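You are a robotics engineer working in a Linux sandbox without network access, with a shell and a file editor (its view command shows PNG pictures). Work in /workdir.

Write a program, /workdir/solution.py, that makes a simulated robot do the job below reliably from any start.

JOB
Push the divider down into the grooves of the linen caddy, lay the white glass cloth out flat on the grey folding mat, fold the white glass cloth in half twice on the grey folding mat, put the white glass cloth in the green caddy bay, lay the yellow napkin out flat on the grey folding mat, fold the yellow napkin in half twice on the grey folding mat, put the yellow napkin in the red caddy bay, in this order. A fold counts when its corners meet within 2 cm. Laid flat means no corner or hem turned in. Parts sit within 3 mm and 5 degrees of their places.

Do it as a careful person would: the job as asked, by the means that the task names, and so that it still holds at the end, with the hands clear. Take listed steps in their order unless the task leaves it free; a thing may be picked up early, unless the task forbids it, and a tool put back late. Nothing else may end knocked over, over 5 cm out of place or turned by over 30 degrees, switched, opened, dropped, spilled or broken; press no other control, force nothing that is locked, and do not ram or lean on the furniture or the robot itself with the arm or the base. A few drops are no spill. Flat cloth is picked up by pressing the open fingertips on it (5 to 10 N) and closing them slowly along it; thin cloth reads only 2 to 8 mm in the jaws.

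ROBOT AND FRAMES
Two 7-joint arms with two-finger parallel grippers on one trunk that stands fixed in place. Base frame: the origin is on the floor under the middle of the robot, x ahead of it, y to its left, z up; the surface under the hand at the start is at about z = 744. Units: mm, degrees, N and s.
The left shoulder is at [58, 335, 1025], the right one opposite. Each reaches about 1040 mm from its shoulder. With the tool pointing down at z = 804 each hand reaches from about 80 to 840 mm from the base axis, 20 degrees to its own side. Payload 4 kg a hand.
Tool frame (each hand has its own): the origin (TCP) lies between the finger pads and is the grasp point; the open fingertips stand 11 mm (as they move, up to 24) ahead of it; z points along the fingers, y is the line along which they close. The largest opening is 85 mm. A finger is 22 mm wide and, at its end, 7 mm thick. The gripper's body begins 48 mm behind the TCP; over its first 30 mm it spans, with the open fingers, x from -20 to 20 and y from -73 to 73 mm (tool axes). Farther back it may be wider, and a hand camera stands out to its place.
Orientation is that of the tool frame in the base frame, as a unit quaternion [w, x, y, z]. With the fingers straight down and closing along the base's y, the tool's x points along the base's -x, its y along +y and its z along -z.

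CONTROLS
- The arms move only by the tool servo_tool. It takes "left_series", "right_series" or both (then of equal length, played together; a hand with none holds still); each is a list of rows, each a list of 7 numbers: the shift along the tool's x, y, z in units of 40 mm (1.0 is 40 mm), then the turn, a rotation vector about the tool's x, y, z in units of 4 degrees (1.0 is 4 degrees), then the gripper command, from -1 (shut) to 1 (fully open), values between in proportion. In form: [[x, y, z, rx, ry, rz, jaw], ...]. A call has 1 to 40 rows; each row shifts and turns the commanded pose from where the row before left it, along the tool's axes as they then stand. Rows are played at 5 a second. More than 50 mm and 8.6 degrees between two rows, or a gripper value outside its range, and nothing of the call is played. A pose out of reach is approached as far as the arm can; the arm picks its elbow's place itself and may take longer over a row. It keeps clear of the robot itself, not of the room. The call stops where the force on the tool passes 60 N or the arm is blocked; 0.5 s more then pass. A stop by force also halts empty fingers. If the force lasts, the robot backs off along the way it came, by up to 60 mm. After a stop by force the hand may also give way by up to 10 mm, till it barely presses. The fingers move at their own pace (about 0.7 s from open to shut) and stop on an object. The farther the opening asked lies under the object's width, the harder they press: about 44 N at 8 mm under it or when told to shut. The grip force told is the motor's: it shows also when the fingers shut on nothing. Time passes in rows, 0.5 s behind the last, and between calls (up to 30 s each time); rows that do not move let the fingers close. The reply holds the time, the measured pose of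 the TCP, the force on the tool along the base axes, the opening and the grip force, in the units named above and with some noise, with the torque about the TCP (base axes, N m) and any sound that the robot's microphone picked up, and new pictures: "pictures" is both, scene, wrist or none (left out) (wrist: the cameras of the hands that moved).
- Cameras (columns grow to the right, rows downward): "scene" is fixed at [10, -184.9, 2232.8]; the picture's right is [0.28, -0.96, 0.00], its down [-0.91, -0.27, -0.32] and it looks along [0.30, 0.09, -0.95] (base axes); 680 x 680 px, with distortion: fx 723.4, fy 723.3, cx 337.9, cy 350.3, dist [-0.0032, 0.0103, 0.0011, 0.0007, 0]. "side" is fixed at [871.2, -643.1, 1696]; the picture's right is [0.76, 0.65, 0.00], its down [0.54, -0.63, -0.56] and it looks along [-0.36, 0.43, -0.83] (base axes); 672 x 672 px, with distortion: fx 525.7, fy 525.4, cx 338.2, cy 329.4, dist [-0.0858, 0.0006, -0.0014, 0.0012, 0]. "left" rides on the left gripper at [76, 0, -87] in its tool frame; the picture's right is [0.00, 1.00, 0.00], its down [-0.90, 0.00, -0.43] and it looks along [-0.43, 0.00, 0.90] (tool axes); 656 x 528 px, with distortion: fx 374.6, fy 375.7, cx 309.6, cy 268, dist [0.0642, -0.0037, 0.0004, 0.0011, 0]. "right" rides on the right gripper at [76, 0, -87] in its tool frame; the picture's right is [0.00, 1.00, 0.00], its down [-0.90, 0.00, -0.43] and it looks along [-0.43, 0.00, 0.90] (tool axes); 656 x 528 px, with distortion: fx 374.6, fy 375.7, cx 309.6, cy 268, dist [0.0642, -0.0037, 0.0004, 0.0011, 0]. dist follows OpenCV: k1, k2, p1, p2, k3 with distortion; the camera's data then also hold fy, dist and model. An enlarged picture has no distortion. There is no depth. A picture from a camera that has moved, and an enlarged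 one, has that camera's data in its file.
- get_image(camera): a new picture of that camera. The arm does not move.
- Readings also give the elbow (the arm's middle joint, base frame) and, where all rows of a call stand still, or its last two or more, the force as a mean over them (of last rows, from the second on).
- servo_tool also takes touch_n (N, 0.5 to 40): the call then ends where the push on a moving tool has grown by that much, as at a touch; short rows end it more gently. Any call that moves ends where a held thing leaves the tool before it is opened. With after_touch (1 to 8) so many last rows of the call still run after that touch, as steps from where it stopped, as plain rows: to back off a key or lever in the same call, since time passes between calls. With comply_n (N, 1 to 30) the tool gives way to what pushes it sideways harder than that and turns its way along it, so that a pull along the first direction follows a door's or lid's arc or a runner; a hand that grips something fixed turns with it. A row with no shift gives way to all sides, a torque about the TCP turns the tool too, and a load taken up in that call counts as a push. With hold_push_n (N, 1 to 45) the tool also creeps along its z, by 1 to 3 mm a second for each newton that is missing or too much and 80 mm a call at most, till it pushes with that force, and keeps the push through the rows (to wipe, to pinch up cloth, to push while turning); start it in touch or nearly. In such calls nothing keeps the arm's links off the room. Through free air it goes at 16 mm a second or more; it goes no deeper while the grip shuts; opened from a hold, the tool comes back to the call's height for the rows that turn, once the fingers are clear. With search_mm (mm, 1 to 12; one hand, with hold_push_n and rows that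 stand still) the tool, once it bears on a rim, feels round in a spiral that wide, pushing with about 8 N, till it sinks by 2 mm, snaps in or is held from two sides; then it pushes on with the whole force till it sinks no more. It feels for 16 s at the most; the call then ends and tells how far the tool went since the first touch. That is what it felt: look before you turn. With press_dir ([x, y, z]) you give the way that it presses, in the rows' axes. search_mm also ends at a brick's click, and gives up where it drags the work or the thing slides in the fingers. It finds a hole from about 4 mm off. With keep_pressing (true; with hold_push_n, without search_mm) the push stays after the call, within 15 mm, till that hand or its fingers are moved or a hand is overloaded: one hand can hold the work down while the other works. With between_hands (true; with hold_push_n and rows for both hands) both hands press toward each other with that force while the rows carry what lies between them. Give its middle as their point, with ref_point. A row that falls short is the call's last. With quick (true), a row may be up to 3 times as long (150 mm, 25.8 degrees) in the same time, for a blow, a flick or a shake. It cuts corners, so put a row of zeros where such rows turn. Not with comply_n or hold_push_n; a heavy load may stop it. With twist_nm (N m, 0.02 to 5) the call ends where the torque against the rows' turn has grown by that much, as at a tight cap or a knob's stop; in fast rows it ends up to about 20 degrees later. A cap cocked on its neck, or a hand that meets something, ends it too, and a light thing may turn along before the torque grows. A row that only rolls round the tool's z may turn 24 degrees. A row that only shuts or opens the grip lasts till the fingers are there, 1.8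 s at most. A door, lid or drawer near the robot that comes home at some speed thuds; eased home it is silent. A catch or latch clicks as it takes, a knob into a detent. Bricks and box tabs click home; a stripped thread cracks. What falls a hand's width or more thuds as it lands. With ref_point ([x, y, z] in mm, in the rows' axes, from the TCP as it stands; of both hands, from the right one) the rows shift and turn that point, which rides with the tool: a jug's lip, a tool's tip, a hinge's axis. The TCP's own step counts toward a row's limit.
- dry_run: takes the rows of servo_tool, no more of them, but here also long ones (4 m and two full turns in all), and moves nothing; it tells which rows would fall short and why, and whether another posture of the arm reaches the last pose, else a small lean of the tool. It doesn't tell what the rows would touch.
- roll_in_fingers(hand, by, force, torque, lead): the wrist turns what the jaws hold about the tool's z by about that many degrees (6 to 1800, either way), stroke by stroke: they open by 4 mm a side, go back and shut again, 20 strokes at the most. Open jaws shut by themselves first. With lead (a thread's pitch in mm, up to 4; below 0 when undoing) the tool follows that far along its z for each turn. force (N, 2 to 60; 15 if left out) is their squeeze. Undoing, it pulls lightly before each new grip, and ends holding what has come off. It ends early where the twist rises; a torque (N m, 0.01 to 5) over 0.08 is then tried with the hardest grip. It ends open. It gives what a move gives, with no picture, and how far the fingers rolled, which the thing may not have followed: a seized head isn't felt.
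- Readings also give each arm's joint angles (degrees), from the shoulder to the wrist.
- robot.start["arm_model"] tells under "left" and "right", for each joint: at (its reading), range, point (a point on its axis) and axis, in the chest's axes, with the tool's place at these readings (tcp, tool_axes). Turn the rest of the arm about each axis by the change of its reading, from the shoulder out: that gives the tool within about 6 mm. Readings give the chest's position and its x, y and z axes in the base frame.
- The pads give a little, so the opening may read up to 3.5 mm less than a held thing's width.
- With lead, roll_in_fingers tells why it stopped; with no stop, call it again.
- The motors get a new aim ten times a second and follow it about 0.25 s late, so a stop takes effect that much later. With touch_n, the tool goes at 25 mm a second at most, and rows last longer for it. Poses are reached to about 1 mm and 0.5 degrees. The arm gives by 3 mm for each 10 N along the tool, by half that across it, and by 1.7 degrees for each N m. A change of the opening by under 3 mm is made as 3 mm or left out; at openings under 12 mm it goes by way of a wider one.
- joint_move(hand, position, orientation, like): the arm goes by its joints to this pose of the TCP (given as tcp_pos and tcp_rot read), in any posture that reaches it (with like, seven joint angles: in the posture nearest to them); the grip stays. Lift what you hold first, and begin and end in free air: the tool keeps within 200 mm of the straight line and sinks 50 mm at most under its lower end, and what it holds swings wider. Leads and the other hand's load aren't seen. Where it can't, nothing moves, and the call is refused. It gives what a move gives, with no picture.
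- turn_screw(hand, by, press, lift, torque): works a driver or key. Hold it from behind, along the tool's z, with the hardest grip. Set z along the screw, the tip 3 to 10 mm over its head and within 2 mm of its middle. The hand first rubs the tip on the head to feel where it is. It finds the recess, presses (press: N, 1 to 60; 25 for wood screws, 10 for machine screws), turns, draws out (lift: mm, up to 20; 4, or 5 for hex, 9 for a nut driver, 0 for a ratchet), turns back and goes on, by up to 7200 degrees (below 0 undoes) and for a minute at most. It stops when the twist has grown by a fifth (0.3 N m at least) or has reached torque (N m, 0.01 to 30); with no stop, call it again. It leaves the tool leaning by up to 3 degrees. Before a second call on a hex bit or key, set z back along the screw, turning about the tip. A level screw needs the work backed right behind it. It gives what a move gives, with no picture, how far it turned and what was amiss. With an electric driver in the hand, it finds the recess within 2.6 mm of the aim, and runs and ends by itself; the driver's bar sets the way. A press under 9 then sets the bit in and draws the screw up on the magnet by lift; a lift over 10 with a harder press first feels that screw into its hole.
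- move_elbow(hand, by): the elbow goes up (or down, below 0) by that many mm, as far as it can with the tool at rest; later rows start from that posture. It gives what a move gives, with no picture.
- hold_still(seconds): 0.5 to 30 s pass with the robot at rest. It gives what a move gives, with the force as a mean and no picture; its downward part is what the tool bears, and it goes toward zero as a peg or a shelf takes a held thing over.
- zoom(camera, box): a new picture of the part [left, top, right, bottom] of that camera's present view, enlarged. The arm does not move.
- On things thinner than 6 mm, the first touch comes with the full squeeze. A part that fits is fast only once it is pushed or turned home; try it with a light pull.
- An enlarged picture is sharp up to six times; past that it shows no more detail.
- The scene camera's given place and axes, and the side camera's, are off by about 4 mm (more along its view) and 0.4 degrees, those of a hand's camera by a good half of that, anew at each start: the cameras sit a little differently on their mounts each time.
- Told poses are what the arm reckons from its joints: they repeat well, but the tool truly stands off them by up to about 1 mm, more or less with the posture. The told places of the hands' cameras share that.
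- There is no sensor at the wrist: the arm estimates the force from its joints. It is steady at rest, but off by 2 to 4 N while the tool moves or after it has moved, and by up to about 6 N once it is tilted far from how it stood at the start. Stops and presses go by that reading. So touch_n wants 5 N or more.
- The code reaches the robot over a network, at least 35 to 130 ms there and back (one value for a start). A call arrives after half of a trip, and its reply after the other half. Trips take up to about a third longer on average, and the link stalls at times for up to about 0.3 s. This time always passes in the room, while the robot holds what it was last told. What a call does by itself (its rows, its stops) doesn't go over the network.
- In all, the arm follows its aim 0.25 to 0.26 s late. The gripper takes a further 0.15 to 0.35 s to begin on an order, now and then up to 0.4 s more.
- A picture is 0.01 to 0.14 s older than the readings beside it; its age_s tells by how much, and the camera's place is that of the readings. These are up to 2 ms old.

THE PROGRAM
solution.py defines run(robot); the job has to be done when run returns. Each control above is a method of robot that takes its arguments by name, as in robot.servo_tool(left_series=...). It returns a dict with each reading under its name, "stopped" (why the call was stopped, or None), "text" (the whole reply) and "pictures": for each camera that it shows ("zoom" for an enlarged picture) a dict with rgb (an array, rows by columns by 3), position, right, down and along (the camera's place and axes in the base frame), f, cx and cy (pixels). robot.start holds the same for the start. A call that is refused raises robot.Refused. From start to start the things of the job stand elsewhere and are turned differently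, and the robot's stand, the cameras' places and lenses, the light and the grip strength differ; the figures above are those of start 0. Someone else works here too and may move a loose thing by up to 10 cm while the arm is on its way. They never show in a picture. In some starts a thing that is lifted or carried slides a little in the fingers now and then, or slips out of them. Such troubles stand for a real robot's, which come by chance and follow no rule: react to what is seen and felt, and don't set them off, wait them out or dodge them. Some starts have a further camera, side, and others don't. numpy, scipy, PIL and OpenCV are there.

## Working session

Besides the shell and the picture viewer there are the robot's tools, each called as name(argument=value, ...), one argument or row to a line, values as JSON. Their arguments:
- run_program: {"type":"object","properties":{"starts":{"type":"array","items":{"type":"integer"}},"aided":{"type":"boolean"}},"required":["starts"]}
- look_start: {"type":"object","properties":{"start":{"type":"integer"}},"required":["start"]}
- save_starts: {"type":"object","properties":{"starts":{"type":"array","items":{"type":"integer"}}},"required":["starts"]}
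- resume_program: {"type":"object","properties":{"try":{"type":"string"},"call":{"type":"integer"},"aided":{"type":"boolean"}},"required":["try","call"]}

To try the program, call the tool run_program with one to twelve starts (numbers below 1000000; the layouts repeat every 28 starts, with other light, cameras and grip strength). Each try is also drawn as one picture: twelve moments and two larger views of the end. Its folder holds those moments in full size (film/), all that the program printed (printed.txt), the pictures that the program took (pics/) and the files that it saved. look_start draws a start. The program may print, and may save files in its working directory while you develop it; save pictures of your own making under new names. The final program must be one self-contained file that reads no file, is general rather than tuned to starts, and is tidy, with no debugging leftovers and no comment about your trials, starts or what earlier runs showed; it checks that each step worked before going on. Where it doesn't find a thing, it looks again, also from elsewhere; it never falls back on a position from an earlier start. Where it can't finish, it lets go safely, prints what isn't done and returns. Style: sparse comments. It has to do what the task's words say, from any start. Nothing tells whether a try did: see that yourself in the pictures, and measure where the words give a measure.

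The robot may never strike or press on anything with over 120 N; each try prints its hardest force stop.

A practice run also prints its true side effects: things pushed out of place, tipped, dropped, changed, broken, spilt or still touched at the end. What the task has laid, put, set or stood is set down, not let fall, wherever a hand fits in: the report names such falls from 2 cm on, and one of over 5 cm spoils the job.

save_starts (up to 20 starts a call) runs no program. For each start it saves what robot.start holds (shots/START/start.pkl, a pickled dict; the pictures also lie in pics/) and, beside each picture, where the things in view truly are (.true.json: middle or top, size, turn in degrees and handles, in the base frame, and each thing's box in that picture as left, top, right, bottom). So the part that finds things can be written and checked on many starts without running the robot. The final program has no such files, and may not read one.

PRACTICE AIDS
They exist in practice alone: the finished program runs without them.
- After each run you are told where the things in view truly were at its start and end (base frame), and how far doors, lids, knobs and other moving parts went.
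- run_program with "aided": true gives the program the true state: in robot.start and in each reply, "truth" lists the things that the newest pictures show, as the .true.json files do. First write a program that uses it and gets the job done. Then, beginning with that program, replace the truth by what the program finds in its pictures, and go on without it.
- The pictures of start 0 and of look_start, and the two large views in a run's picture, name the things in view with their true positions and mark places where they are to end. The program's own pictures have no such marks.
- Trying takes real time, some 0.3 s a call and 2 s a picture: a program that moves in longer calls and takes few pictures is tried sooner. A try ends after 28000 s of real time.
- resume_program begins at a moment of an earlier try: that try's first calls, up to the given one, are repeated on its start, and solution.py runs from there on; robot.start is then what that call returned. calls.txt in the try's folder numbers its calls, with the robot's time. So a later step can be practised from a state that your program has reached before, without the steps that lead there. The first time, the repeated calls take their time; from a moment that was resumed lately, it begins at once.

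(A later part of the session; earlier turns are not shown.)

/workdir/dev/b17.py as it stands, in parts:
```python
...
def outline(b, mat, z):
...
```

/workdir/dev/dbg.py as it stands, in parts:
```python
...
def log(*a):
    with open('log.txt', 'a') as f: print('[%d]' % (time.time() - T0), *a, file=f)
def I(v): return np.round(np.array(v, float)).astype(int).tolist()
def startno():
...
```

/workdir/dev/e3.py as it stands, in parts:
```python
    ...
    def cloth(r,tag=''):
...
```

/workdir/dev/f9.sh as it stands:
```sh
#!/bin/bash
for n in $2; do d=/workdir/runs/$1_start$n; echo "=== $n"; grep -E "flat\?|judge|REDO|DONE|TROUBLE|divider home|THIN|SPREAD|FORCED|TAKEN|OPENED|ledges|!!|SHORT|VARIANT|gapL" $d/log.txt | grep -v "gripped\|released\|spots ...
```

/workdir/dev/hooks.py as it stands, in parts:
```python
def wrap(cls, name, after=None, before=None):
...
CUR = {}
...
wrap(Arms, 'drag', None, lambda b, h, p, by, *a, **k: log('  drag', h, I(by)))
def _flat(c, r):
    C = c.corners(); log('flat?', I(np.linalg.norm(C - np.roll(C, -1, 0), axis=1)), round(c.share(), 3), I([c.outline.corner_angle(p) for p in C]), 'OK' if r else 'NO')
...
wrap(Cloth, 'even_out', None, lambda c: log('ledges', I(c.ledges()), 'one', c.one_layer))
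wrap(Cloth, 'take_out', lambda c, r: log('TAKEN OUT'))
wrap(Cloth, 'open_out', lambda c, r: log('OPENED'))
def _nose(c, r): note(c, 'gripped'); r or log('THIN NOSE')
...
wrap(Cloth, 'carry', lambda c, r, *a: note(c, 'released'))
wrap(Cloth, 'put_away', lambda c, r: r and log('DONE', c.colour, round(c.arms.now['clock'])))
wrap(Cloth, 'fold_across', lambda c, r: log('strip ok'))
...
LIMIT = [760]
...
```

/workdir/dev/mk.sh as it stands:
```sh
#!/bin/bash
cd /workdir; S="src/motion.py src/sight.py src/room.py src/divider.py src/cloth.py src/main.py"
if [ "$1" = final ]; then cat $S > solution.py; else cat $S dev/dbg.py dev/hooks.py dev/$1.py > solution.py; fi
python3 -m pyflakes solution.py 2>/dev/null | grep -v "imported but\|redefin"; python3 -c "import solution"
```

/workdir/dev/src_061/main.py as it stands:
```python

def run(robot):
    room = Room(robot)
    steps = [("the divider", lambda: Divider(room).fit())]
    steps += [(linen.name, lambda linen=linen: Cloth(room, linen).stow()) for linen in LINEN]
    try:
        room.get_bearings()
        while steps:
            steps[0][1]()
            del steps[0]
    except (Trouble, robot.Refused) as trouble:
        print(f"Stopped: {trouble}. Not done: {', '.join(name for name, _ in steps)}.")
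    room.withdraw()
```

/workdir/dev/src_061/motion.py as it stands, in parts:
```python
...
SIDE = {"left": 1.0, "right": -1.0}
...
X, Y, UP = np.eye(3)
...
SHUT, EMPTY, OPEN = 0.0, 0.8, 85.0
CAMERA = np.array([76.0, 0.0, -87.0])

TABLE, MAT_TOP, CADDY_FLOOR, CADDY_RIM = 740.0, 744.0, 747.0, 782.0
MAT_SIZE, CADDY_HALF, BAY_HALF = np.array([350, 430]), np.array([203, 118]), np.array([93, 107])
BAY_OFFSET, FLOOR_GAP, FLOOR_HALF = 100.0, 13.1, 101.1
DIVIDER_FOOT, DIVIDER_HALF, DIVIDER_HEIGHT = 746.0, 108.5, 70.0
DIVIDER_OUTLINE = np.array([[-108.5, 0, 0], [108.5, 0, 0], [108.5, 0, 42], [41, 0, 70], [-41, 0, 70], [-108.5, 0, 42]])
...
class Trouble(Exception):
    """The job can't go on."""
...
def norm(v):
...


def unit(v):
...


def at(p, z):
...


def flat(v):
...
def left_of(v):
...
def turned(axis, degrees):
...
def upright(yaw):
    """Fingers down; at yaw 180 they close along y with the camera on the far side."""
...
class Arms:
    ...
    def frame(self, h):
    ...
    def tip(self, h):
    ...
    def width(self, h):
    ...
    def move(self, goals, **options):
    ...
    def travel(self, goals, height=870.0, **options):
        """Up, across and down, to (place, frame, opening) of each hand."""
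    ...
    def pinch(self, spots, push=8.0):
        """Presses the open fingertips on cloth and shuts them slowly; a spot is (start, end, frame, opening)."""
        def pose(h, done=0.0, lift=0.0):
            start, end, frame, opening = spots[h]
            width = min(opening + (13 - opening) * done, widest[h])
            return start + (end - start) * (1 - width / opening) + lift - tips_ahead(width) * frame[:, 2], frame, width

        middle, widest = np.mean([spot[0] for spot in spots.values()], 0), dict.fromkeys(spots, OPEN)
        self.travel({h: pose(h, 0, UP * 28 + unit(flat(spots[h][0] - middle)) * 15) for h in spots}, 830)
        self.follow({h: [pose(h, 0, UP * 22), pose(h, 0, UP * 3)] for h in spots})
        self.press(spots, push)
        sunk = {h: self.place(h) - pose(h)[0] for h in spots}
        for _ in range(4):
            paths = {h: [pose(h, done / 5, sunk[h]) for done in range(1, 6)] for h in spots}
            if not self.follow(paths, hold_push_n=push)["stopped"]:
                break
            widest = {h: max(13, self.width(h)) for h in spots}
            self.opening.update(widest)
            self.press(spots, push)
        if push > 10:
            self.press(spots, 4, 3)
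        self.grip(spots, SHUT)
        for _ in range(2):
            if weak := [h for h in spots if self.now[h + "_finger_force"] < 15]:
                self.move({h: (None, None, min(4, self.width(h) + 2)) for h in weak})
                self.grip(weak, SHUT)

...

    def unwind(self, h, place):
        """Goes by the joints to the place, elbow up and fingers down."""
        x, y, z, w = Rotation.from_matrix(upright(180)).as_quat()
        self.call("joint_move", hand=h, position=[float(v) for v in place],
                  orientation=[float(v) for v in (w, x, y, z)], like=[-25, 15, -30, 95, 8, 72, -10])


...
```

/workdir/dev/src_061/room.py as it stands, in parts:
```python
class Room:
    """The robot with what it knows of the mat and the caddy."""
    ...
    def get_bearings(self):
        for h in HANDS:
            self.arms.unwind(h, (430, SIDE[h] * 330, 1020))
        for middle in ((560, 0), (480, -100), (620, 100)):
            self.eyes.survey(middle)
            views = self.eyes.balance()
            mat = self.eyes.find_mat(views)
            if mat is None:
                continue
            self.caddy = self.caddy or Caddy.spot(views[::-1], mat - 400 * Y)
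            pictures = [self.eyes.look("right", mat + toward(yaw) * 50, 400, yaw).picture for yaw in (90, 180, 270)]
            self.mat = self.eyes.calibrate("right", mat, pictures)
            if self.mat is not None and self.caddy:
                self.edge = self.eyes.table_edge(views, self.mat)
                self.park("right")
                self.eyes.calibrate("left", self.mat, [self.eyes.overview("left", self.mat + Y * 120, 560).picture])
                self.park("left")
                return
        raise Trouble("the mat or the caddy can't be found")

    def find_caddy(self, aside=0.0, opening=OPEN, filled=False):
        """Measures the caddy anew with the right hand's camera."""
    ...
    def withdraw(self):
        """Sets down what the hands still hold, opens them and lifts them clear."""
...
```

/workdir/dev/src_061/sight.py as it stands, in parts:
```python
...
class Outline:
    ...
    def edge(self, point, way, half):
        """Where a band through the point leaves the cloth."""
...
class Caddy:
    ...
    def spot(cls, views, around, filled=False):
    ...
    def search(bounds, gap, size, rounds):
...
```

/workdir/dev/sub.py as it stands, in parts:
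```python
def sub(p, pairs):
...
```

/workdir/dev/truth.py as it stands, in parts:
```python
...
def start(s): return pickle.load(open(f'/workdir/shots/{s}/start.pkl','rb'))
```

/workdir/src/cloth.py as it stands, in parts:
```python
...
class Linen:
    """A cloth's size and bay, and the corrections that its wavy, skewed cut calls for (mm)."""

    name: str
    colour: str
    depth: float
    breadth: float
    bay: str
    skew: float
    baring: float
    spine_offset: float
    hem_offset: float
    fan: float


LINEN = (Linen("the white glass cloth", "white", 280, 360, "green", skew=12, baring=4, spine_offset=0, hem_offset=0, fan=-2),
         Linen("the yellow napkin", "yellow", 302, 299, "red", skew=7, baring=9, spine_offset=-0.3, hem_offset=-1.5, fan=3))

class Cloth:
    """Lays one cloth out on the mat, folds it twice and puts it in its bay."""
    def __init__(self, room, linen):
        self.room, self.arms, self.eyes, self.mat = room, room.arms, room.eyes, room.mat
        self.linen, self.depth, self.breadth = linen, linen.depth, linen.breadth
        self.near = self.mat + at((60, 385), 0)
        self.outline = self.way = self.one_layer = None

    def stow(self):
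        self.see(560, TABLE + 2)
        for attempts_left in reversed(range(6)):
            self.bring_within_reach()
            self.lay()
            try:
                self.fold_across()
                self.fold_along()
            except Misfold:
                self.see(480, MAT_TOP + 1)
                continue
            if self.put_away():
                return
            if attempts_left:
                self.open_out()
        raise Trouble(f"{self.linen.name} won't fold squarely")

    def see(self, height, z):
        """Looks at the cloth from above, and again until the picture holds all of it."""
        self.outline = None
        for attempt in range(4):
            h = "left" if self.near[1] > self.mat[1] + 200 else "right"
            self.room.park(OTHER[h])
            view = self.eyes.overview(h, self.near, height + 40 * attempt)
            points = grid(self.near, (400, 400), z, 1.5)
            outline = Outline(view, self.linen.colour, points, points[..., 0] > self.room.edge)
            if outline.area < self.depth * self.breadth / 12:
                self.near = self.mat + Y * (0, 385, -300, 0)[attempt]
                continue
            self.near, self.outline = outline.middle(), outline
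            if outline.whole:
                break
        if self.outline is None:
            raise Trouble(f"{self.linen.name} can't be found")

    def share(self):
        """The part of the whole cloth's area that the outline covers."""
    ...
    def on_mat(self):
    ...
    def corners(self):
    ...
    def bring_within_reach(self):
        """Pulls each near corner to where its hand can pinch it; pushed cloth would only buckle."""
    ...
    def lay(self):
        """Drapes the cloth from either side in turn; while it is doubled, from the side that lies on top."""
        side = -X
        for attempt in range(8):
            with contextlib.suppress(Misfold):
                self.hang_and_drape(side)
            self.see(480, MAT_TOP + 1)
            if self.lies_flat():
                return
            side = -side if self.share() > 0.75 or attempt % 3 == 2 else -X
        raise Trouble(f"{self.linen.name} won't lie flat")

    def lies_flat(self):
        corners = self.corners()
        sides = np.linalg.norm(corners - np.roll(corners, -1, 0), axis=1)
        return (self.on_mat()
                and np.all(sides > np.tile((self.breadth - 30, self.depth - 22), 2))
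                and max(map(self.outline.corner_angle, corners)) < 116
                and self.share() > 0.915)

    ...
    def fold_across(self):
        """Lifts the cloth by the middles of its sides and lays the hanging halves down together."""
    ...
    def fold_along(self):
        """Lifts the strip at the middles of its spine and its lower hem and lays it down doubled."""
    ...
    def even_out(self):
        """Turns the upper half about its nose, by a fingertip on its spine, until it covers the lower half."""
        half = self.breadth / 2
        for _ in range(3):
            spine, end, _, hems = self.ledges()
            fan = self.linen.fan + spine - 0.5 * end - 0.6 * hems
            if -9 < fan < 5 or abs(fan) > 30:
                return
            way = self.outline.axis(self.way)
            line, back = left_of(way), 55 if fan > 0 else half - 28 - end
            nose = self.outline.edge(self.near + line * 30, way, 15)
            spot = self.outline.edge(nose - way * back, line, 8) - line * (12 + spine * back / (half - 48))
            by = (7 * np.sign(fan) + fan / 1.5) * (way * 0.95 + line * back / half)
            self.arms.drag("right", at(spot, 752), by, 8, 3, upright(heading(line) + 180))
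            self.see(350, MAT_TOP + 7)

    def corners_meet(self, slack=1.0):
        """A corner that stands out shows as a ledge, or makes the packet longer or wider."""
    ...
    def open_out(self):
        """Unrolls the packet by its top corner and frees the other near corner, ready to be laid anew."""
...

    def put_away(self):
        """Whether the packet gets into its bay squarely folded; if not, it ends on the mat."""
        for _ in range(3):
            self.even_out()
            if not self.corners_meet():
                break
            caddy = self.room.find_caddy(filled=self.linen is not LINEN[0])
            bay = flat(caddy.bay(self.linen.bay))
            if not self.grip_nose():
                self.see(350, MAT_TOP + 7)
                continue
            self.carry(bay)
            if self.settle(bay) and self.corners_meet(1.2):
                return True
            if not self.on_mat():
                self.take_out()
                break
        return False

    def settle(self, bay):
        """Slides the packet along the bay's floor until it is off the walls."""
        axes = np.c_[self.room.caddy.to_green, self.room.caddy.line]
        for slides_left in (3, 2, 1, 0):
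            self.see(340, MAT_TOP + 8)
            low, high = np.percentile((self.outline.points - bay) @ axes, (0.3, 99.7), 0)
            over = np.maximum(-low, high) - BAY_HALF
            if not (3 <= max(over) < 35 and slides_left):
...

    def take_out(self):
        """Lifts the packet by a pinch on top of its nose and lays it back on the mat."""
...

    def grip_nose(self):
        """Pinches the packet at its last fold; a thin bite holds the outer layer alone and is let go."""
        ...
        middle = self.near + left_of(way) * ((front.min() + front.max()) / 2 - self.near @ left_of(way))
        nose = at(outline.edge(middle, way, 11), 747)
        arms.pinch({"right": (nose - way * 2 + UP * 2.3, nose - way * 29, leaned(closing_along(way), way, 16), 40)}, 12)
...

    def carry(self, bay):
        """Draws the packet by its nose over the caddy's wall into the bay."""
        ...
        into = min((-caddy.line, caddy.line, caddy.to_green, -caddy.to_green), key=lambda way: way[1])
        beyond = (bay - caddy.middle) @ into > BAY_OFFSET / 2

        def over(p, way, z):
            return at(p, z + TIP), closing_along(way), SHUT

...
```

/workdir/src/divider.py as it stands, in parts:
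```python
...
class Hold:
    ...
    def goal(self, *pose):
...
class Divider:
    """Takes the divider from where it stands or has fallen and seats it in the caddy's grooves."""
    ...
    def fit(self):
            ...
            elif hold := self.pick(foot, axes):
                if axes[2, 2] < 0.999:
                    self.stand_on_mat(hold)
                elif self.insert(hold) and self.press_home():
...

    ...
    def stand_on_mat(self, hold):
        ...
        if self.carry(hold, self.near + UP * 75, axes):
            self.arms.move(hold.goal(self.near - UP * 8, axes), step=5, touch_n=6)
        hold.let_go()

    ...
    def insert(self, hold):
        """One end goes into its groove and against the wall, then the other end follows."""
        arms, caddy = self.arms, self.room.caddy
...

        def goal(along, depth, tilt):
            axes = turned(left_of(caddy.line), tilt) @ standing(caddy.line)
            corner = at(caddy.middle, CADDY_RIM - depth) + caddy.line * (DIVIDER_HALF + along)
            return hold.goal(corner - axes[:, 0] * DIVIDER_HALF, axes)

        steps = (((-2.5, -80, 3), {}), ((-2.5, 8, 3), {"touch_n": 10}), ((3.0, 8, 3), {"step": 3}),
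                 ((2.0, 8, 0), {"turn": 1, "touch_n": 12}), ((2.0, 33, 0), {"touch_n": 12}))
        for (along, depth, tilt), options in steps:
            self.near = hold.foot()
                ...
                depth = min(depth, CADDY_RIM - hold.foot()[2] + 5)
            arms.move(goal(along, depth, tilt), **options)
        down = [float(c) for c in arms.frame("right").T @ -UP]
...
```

View /workdir/pics/m.png

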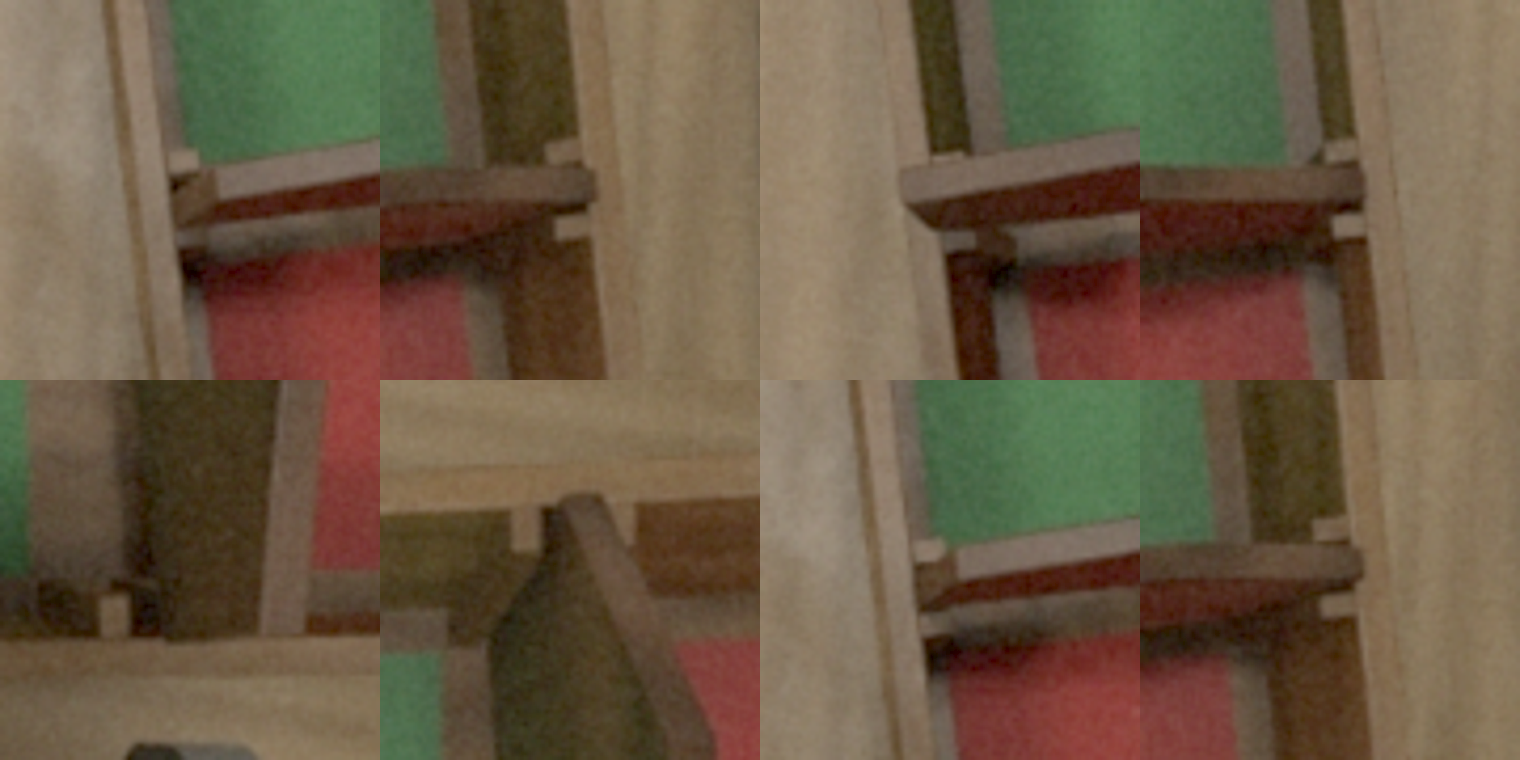

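```bash
cd /workdir; for n in 0 1 14 27 10; do dev/f9.sh 062 $n | cut -c1-110; done
```

```text
=== 0
  SHORT {'right': [-1 0 -14]} [([555 -444 885] [-21 36 -13 87 8 57 4])] 
divider home True 91
flat? [343 277 363 275] 0.982 [104 102 98 100] OK
white gapL [4 6] gapR [4 12] len 353 359  760.0 0.53 t 187 
white gapL [10 -3] gapR [1 8] len 350 361  761.0 0.53 t 205 
white a [5 -9 0 5] b [2 1 0 -2] SPREAD 14 771.0 0.27 t 258
ledges [4 2 3 0] one 2.1
judge 1.0 E [4 2 3 0] L [3 2 1] W [4 1 2] 1.01 OK
white a [-2 -3 0 5] b [8 -2 -3 -2] SPREAD 12 770.0 0.27 t 305
judge 1.2 E [6 0 0 0] L [3 -1 3] W [4 1 9] 1.02 OK
DONE white 305
flat? [292 294 300 294] 0.953 [89 92 97 91] OK
yellow gapL [10 3] gapR [3 5] len 301 302  758.0 0.53 t 406 
yellow gapL [11 -4] gapR [-2 7] len 292 302  759.0 0.53 t 424 
yellow a [6 -4 0 -2] b [-7 4 8 -5] SPREAD 17 767.0 0.28 t 478
ledges [4 10 0 14] one 1.5
judge 1.0 E [4 10 0 14] L [0 -1 -9] W [-1 -1 7] 0.97 OK
yellow a [0 -4 2 2] b [-3 3 7 -8] SPREAD 15 773.0 0.28 t 506
judge 1.2 E [0 18 9 12] L [3 2 0] W [-3 -2 6] 0.99 REDO
FORCED
yellow a [8 -25 -2 20] b [33 -29 -10 6] SPREAD 70 803.0 0.22 t 547
TAKEN OUT
OPENED
flat? [280 275 290 292] 0.903 [93 100 102 94] NO
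flat? [295 279 277 294] 0.911 [87 102 112 97] NO
flat? [284 269 283 291] 0.866 [87 99 112 98] NO
TROUBLE time
=== 1
  SHORT {'right': [1 4 -12]} [([566 -577 860] [-50 57 -40 64 20 76 113])] 
  SHORT {'right': [0 1 -18]} [([566 -582 882] [-33 44 -12 74 9 64 26])] 
divider home True 91
flat? [341 276 363 276] 0.986 [104 104 97 98] OK
white gapL [3 3] gapR [5 13] len 351 361  760.0 0.53 t 195 
white gapL [11 -4] gapR [2 6] len 350 360  761.0 0.53 t 212 
ledges [0 18 2 0] one 2.1
judge 1.0 E [4 12 0 0] L [1 29 2] W [7 24 36] 1.16 REDO
  SHORT {'right': [-7 -12 -9]} [([370 16 793] [44 40 -6 102 6 39 -40])] 
OPENED
  !! 381.9 stopped in row 10 (left hand): the held thing left the tool; the commanded pose is now the measured
flat? [236 260 265 144] 0.419 [137 70 115 106] NO
flat? [292 246 271 162] 0.552 [131 124 113 99] NO
  SHORT {'left': [-3 -14 2] 'right': [0 15 0]} [([687 -102 1054] [39 54 -9 26 23 80 -42]) ([690 -307 1051] [3 
  SHORT {'left': [5 -13 7]} [([411 -101 803] [40 48 -18 85 17 47 -65])] 
  !! 455.6 stopped in row 3 (left hand): the arm was blocked; the commanded pose is now the measured one []
flat? [264 242 249 175] 0.557 [113 108 113 108] NO
flat? [288 237 287 169] 0.611 [146 119 110 122] NO
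  SHORT {'left': [-7 -15 4] 'right': [-2 21 2]} [([683 -103 1056] [38 52 -9 30 23 77 -42]) ([688 -300 1053] [0
  !! 510.2 stopped in row 19 (right hand): the held thing left the tool; the commanded pose is now the measure
flat? [200 172 254 222] 0.439 [126 141 84 102] NO
TROUBLE time
=== 14
  SHORT {'right': [1 0 -17]} [([604 -518 883] [-31 46 -24 71 18 66 8])] 
divider home True 90
flat? [348 276 365 275] 0.989 [99 104 98 97] OK
white gapL [-24 17] gapR [6 21] len 357 361  762.0 0.56 t 196 
REDO misfold
white gapL [-24 17] gapR [6 21] len 357 361  762.0 0.56 t 198 
flat? [270 259 353 272] 0.881 [127 107 111 101] NO
flat? [332 274 334 275] 0.941 [105 117 137 102] NO
flat? [302 263 331 279] 0.881 [95 99 97 102] NO
flat? [334 266 318 277] 0.912 [96 105 103 99] NO
flat? [342 265 323 277] 0.907 [95 132 102 102] NO
flat? [348 250 329 278] 0.905 [95 124 95 103] NO
flat? [342 263 326 275] 0.908 [101 127 101 102] NO
flat? [346 267 312 276] 0.914 [93 136 104 102] NO
TROUBLE the white glass cloth won't lie flat
=== 27
  !! 80.5 stopped in row 10 (right hand): the held thing left the tool; the commanded pose is now the measured
  SHORT {'right': [-2 0 -15]} [([492 -562 885] [-41 35 -19 91 14 56 18])] 
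divider home True 198
flat? [348 277 362 266] 0.949 [90 101 106 97] OK
white gapL [-4 16] gapR [8 15] len 358 358  761.0 0.53 t 316 
white gapL [6 6] gapR [5 8] len 358 360  761.0 0.52 t 334 
white gapL [21 -2] gapR [3 -2] len 359 359  761.0 0.52 t 346 
white a [-1 -6 1 6] b [16 -5 -7 -5] SPREAD 23 764.0 0.28 t 400
ledges [12 2 3 2] one 2.0
white a [-1 -5 2 4] b [13 -2 -4 -7] SPREAD 21 768.0 0.27 t 411
judge 1.0 E [9 2 2 2] L [5 0 -1] W [6 1 17] 1.03 REDO
OPENED
flat? [348 283 351 244] 0.91 [89 101 101 99] NO
flat? [356 273 350 254] 0.94 [90 103 104 104] NO
TROUBLE time
=== 10
  SHORT {'right': [-1 -2 -14]} [([524 -465 886] [-17 33 -1 93 1 54 23])] 
divider home True 92
flat? [344 276 363 271] 0.99 [109 104 97 99] OK
white gapL [3 4] gapR [4 12] len 352 360  760.0 0.53 t 196 
white gapL [10 -3] gapR [2 6] len 352 360  761.0 0.53 t 212 
  !! 224.1 stopped in row 3 (right hand): the held thing left the tool; the commanded pose is now the measured
white a [3 -7 0 4] b [1 -1 0 0] SPREAD 12 770.0 0.27 t 269
ledges [5 3 3 3] one 2.0
judge 1.0 E [5 3 3 3] L [1 2 0] W [7 3 2] 1.01 OK
white a [-2 -3 0 5] b [8 -4 -3 -1] SPREAD 13 770.0 0.27 t 297
judge 1.2 E [8 2 2 2] L [3 1 2] W [6 5 12] 1.04 OK
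DONE white 297
flat? [294 299 301 296] 0.966 [97 96 96 95] OK
yellow gapL [5 3] gapR [4 1] len 299 296  757.0 0.53 t 395 
yellow gapL [9 -5] gapR [-1 0] len 291 296  759.0 0.52 t 412 
yellow a [4 -5 -1 2] b [3 -4 -10 11] SPREAD 21 770.0 0.28 t 462
ledges [15 0 0 12] one 1.6
yellow a [5 -6 -3 4] b [-5 5 0 1] SPREAD 15 770.0 0.26 t 472
judge 1.0 E [2 3 0 11] L [-1 -3 -8] W [0 -6 -2] 0.93 OK
yellow a [-4 1 2 0] b [1 1 -1 -1] SPREAD 7 782.0 0.27 t 502
judge 1.2 E [4 11 0 0] L [-2 0 -2] W [-6 -1 -2] 0.93 OK
FORCED
yellow a [-7 3 1 3] b [1 1 26 -28] SPREAD 53 774.0 0.23 t 559
TAKEN OUT
OPENED
flat? [289 132 259 147] 0.476 [89 102 110 115] NO
flat? [204 122 240 170] 0.429 [93 104 115 138] NO
TROUBLE time
```

```bash
cd /workdir; python3 - <<'E'
import re,glob
R=[]
for d in sorted(glob.glob('runs/05[9]_start*')+glob.glob('runs/06[0-2]_start*')):
    L=open(d+'/log.txt').read().splitlines()
    for i,l in enumerate(L):
        if 'flat?' in l and l.endswith('OK'):
            col='w' if 'white' in L[i-1] else 'y'
            m=re.search(r'flat\? (\[.*?\]) ([\d.]+) (\[.*?\])',l)
            op=re.search(r'\]\] ([\d.]+) ([\d.]+) err',L[i-1])
            g=next((re.search(r'gapL.*?len',x).group(0)[:-4] for x in L[i:] if 'gapL' in x),'')
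            sp=next((re.search(r'SPREAD (\d+)',x).group(1) for x in L[i:i+22] if 'SPREAD' in x),'-')
            R.append((col,float(m.group(2)),d[5:].replace('_start',':'),m.group(1),max(eval(m.group(3))),op and op.group(1,2),g,sp))
for c in 'wy':
    S=sorted(r for r in R if r[0]==c)
    for r in S[:13]: print(*r)
    print(len(S),[r[1] for r in S[13::4]])
E
```

```text
w 0.934 060:17 [351, 259, 349, 277] 109 ('772.0', '0.96') gapL [3, 15] gapR [-20, -7] -
w 0.949 062:27 [348, 277, 362, 266] 106 ('768.0', '0.96') gapL [-4, 16] gapR [8, 15] 23
w 0.966 060:17 [344, 269, 359, 267] 110 ('757.0', '0.99') gapL [5, 15] gapR [3, 16] 14
w 0.974 060:3 [355, 277, 353, 277] 104 ('759.0', '0.98') gapL [-3, 13] gapR [5, 15] 18
w 0.974 062:18 [344, 272, 361, 273] 107 ('756.0', '1.0') gapL [3, 4] gapR [5, 12] 12
w 0.974 062:8 [350, 276, 349, 274] 107 ('755.0', '0.99') gapL [-4, 17] gapR [5, 21] 13
w 0.975 060:12 [340, 275, 361, 273] 108 ('753.0', '0.98') gapL [0, 4] gapR [6, 11] 14
w 0.976 062:25 [343, 270, 363, 276] 102 ('754.0', '0.99') gapL [-2, 6] gapR [4, 11] 36
w 0.976 062:6 [341, 277, 363, 279] 106 ('756.0', '1.0') gapL [5, 6] gapR [7, 14] 16
w 0.977 060:18 [343, 274, 363, 273] 104 ('753.0', '0.99') gapL [-5, 6] gapR [6, 15] 15
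w 0.979 062:3 [345, 275, 362, 273] 112 ('753.0', '1.0') gapL [-6, 5] gapR [7, 13] 10
w 0.98 060:1 [348, 276, 362, 273] 103 ('755.0', '1.0') gapL [6, 11] gapR [5, 12] 17
w 0.982 062:0 [343, 277, 363, 275] 104 ('752.0', '1.0') gapL [4, 6] gapR [4, 12] 14
27 [0.983, 0.986, 0.99, 0.998]
y 0.939 060:14 [294, 293, 289, 281] 107 ('758.0', '0.99') gapL [13, 3] gapR [5, -3] 32
y 0.94 061:5 [282, 293, 298, 295] 97 ('753.0', '1.0') gapL [9, 2] gapR [6, 7] 27
y 0.944 060:4 [284, 295, 298, 294] 96 ('752.0', '0.99') gapL [7, 0] gapR [3, 6] 36
y 0.945 060:18 [285, 291, 300, 295] 97 ('753.0', '1.0') gapL [9, 2] gapR [4, 6] 16
y 0.945 060:3 [284, 285, 290, 290] 101 ('758.0', '1.0') gapL [23, 6] gapR [-3, 13] 38
y 0.945 061:9 [282, 293, 300, 296] 97 ('753.0', '1.0') gapL [8, 1] gapR [1, 4] 20
y 0.946 060:1 [286, 295, 298, 294] 97 ('752.0', '0.99') gapL [10, 4] gapR [3, 6] 28
y 0.949 061:3 [292, 292, 299, 290] 98 ('751.0', '1.0') gapL [7, -3] gapR [4, 5] 33
y 0.951 060:17 [289, 294, 300, 291] 97 ('755.0', '1.0') gapL [10, -1] gapR [0, 3] 23
y 0.951 060:6 [282, 294, 301, 296] 93 ('752.0', '1.0') gapL [10, 0] gapR [1, 7] 18
y 0.951 061:19 [285, 298, 300, 293] 95 ('756.0', '1.0') gapL [2, 5] gapR [4, 7] 18
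y 0.951 061:21 [282, 295, 300, 296] 97 ('753.0', '1.0') gapL [7, 0] gapR [1, 4] 9
y 0.952 061:1 [294, 294, 292, 291] 99 ('752.0', '1.0') gapL [10, 3] gapR [5, 3] 18
30 [0.953, 0.956, 0.958, 0.966, 0.974]
```

```bash
cd /workdir; cp -r src dev/src_062; cat dev/sub.py; python3 - <<'E'
import sys; sys.path.insert(0,'dev')
from sub import sub
sub('src/motion.py',[
("BAY_OFFSET, FLOOR_GAP, FLOOR_HALF = 100.0, 13.1, 101.1\n","BAY_OFFSET, FLOOR_GAP, FLOOR_HALF = 100.0, 13.1, 101.1\n"),
("CAMERA = np.array([76.0, 0.0, -87.0])\n","CAMERA = np.array([76.0, 0.0, -87.0])\nPATIENCE = 330.0\n"),
("""        middle, widest = np.mean([spot[0] for spot in spots.values()], 0), dict.fromkeys(spots, OPEN)
""","""        middle, widest = np.mean([spot[0] for spot in spots.values()], 0), dict.fromkeys(spots, OPEN)
        for h in spots:
            if abs(self.now[h + "_joint angles"][2]) > 110:
                self.travel({h: (self.home(h), upright(180))})
                self.unwind(h, self.home(h))
"""),
("""    def unwind(self, h, place):
""","""    @staticmethod
    def home(h):
        return np.array([430, SIDE[h] * 330, 1020])

    def unwind(self, h, place):
"""),
])
sub('src/room.py',[("self.arms.unwind(h, (430, SIDE[h] * 330, 1020))","self.arms.unwind(h, self.arms.home(h))")])
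sub('src/divider.py',[
("""                if axes[2, 2] < 0.999:
                    self.stand_on_mat(hold)""","""                if axes[2, 2] < 0.999 or norm(flat(foot - self.room.caddy.middle)) < 60:
                    self.stand_on_mat(hold)"""),
("hold.goal(self.near - UP * 8, axes)","hold.goal(self.near - UP * 28, axes)"),
('"""One end goes into its groove and against the wall, then the other end follows."""','"""One end goes into its groove and against the wall; the other follows, with a wiggle to find its groove."""'),
("""        def goal(along, depth, tilt):""","""        def goal(along, depth, tilt, yaw):"""),
("return hold.goal(corner - axes[:, 0] * DIVIDER_HALF, axes)","return hold.goal(corner - axes[:, 0] * DIVIDER_HALF, turned(UP, yaw) @ axes)"),
("""        steps = (((-2.5, -80, 3), {}), ((-2.5, 8, 3), {"touch_n": 10}), ((3.0, 8, 3), {"step": 3}),
                 ((2.0, 8, 0), {"turn": 1, "touch_n": 12}), ((2.0, 33, 0), {"touch_n": 12}))
        for (along, depth, tilt), options in steps:""","""        steps = (((-2.5, -80, 3, 0), {}), ((-2.5, 8, 3, 0), {"touch_n": 10}), ((3.0, 8, 3, 0), {"step": 3}),
                 ((2.0, 8, 0, 0), {"turn": 1, "touch_n": 12}), ((2.0, 10, 0, 2.2), {"turn": 1.2, "touch_n": 20}),
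                 ((2.0, 14, 0, -2.2), {"turn": 1.2, "touch_n": 20}), ((2.0, 33, 0, 0), {"touch_n": 12}))
        for (along, depth, tilt, yaw), options in steps:"""),
("arms.move(goal(along, depth, tilt), **options)","arms.move(goal(along, depth, tilt, yaw), **options)"),
])
s=open('src/cloth.py').read()
a=s.index('    def stow(self):'); b=s.index('    def see(self')
s=s[:a]+'''    def stow(self):
        """Whether the cloth ends in its bay with its corners together; a poor fold is redone while there is time."""
        self.see(560, TABLE + 2)
        while True:
            self.bring_within_reach()
            self.lay()
            try:
                self.fold_across()
                self.fold_along()
            except Misfold:
                self.see(480, MAT_TOP + 1)
                continue
            self.even_out()
            if self.corners_meet() or self.time_left() < 60:
                return self.put_away()
            self.open_out()

    def time_left(self):
        return self.begun + PATIENCE - self.arms.now["clock"]

'''+s[b:]
a=s.index('    def put_away(self):'); b=s.index('    def settle(self')
s=s[:a]+'''    def put_away(self):
        """Whether the packet still looks square once it lies in its bay."""
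        for _ in range(3):
            bay = flat(self.room.find_caddy(filled=self.linen is not LINEN[0]).bay(self.linen.bay))
            if not self.grip_nose():
                self.see(350, MAT_TOP + 7)
                continue
            self.carry(bay)
            settled = self.settle(bay)
            if norm(flat(self.near - bay)) < 60:
                return settled and self.corners_meet(1.4)
            if not self.on_mat():
                break
        raise Trouble(f"{self.linen.name} won't go into its bay")

'''+s[b:]
a=s.index('    def take_out(self):'); b=s.index('    def grip_nose(self')
s=s[:a]+s[b:]
open('src/cloth.py','w').write(s)
sub('src/cloth.py',[
("    bay: str\n","    bay: str\n    cover: float\n"),
("    fan: float\n","    fan: float\n    nose_offset: float\n"),
('''LINEN = (Linen("the white glass cloth", "white", 280, 360, "green", skew=12, baring=4, spine_offset=0, hem_offset=0, fan=-2),
         Linen("the yellow napkin", "yellow", 302, 299, "red", skew=7, baring=9, spine_offset=-0.3, hem_offset=-1.5, fan=3))''',
'''LINEN = (Linen("the white glass cloth", "white", 280, 360, "green", cover=0.957,
               skew=12, baring=7, spine_offset=0, hem_offset=0, fan=-2, nose_offset=0),
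         Linen("the yellow napkin", "yellow", 302, 299, "red", cover=0.93,
               skew=7, baring=9, spine_offset=-0.3, hem_offset=-1.5, fan=4.8, nose_offset=0))'''),
("        self.outline = self.way = self.one_layer = None\n","        self.begun = self.arms.now[\"clock\"]\n        self.outline = self.way = self.one_layer = None\n"),
('''        for attempt in range(8):
            with contextlib''','''        for attempt in itertools.count():
            if self.time_left() < 0:
                raise Trouble(f"{self.linen.name} won't lie flat")
            with contextlib'''),
("            if self.lies_flat():","            if self.lies_flat(self.linen.cover - 0.007 * min(attempt, 3)):"),
('''else -X
        raise Trouble(f"{self.linen.name} won't lie flat")
''','''else -X
'''),
("    def lies_flat(self):","    def lies_flat(self, cover):"),
("self.share() > 0.915)","self.share() > cover)"),
("if -9 < fan < 5 or abs(fan) > 30:","if -9 < fan < 5 or abs(fan) > 30 or 4 * self.share() > 1.13:"),
("nose = at(outline.edge(middle, way, 11), 747)","nose = at(outline.edge(middle - left_of(way) * self.linen.nose_offset, way, 11), 747)"),
("        beyond = (bay - caddy.middle) @ into > BAY_OFFSET / 2\n","        beyond = (bay - caddy.middle) @ into > BAY_OFFSET / 2\n        bay = bay - left_of(into) * 0.7 * self.linen.nose_offset\n"),
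])
open('src/main.py','w').write('''

def run(robot):
    room = Room(robot)
    undone = ["the divider"] + [linen.name for linen in LINEN]
    try:
        room.get_bearings()
        Divider(room).fit()
        del undone[0]
        for linen in LINEN:
            if not Cloth(room, linen).stow():
                print(f"Not done properly: {linen.name} is in its bay, but its corners don't seem to meet.")
            del undone[0]
    except (Trouble, robot.Refused) as trouble:
        print(f"Stopped: {trouble}. Not done: {', '.join(undone)}.")
    room.withdraw()
''')
sub('dev/hooks.py',[
("def _flat(c, r):","def _flat(c, r, cover):"),
("wrap(Cloth, 'take_out', lambda c, r: log('TAKEN OUT'))\n",""),
("lambda c, r: r and log('DONE', c.colour, round(c.arms.now['clock']))","lambda c, r: log('DONE', r, c.colour, round(c.arms.now['clock']))"),
])
sub('dev/dbg.py',[("    return int(re.search(r'start(\\d+)', os.getcwd()).group(1))","    m = re.search(r'start(\\d+)', os.getcwd()); return int(m.group(1)) if m else -1"),
("    with open('log.txt', 'a') as f: print","    with contextlib.suppress(OSError), open('log.txt', 'a') as f: print")])
E
cat > dev/e57.py <<'E'

PLAN = {6: (12, 22), 18: (22, 12), 23: (12, 12), 1: (22, 22), 14: (12, 22), 8: (22, 12), 13: (12, 22), 25: (22, 22), 10: (12, 12), 0: (22, 12), 21: (12, 22), 4: (22, 22)}
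def _setup(c, r, room, linen):
    if 'truth' in c.arms.now and startno() % 28 in PLAN:
        linen.nose_offset = PLAN[startno() % 28][linen.colour == 'yellow']; log('VARIANT', linen.nose_offset)
        if c.arms.now['clock'] > (400 if linen.colour == 'white' else 372): raise Trouble('time')
        c.time_left = lambda: 30 if c.arms.now['clock'] < (330 if linen.colour == 'white' else 420) else -1
wrap(Cloth, '__init__', _setup)
_f2 = Arms.follow
STAGE = [0]
def _staged(self, paths, *a, **k):
    if STAGE[0] and len(paths.get('right', ())) > 10:
        P = paths['right']; c = CUR['c']; STAGE[0] = 0
        w = unit(flat(P[-1][0] - P[-2][0]))
        mid = [tuple(P[-3][i] + (P[-2][i] - P[-3][i]) * t if i == 0 else P[-2][i] for i in range(3)) for t in (0.5,)]
        for name, part in (('gate', P[:10]), ('wall', P[10:-2]), ('mid', mid), ('high', P[-2:-1]), ('down', P[-1:])):
            r = _f2(self, {'right': part}, *a, **k)
            C = corners(self, c.colour); u = unit(flat(self.tip('right') - C.mean(0))); v = unit(flat(self.frame('right')[:, 1])); v = v * np.sign(v @ u)
            G = (C - C.mean(0)) @ np.array([-v, -left_of(v)]).T
            log('   stage', name, 'a', I(G[:, 0]), 'b', I(G[:, 1]), 'z', I(C[:, 2] - 744), 'tail', I((C.mean(0) - self.tip('right')) @ np.c_[-v, -left_of(v)]), self.width('right'))
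            if r['stopped']: break
        return r
    return _f2(self, paths, *a, **k)
Arms.follow = _staged
wrap(Cloth, 'carry', None, lambda c, *a: STAGE.__setitem__(0, 'truth' in c.arms.now))
def _ins(d, r, hold): log('inserted', r, I(d.room.caddy.middle))
wrap(Divider, 'insert', _ins)
LIMIT[0] = 1e9
E
dev/mk.sh e57; grep -n "ledges\|judge" runs/062_start13/log.txt | cut -c1-110
```

```text
def sub(p, pairs):
    s=open(p).read()
    for a,b in pairs:
        if isinstance(a,tuple):
            i=s.index(a[0]); j=s.index(a[1],i) if a[1] else len(s); s=s[:i]+b+s[j:]
        else:
            assert a in s,a; s=s.replace(a,b)
    open(p,'w').write(s)
21:[1042] ledges [4, 3, 2, 0] one 2.1
22:[1042] judge 1.0 E [4, 3, 2, 0] L [-1, -2, -4] W [4, 0, 6] 0.99 OK
27:[1315] judge 1.2 E [5, 0, 0, 2] L [2, -2, 1] W [6, 1, 11] 1.01 OK
43:[2118] ledges [16, 0, 0, 6] one 1.5
48:[2216] judge 1.0 E [3, 3, 0, 4] L [0, -3, -8] W [-4, -5, -4] 0.93 OK
53:[2442] judge 1.2 E [11, 0, 0, 3] L [0, -2, -6] W [-5, 7, 19] 0.97 REDO
```

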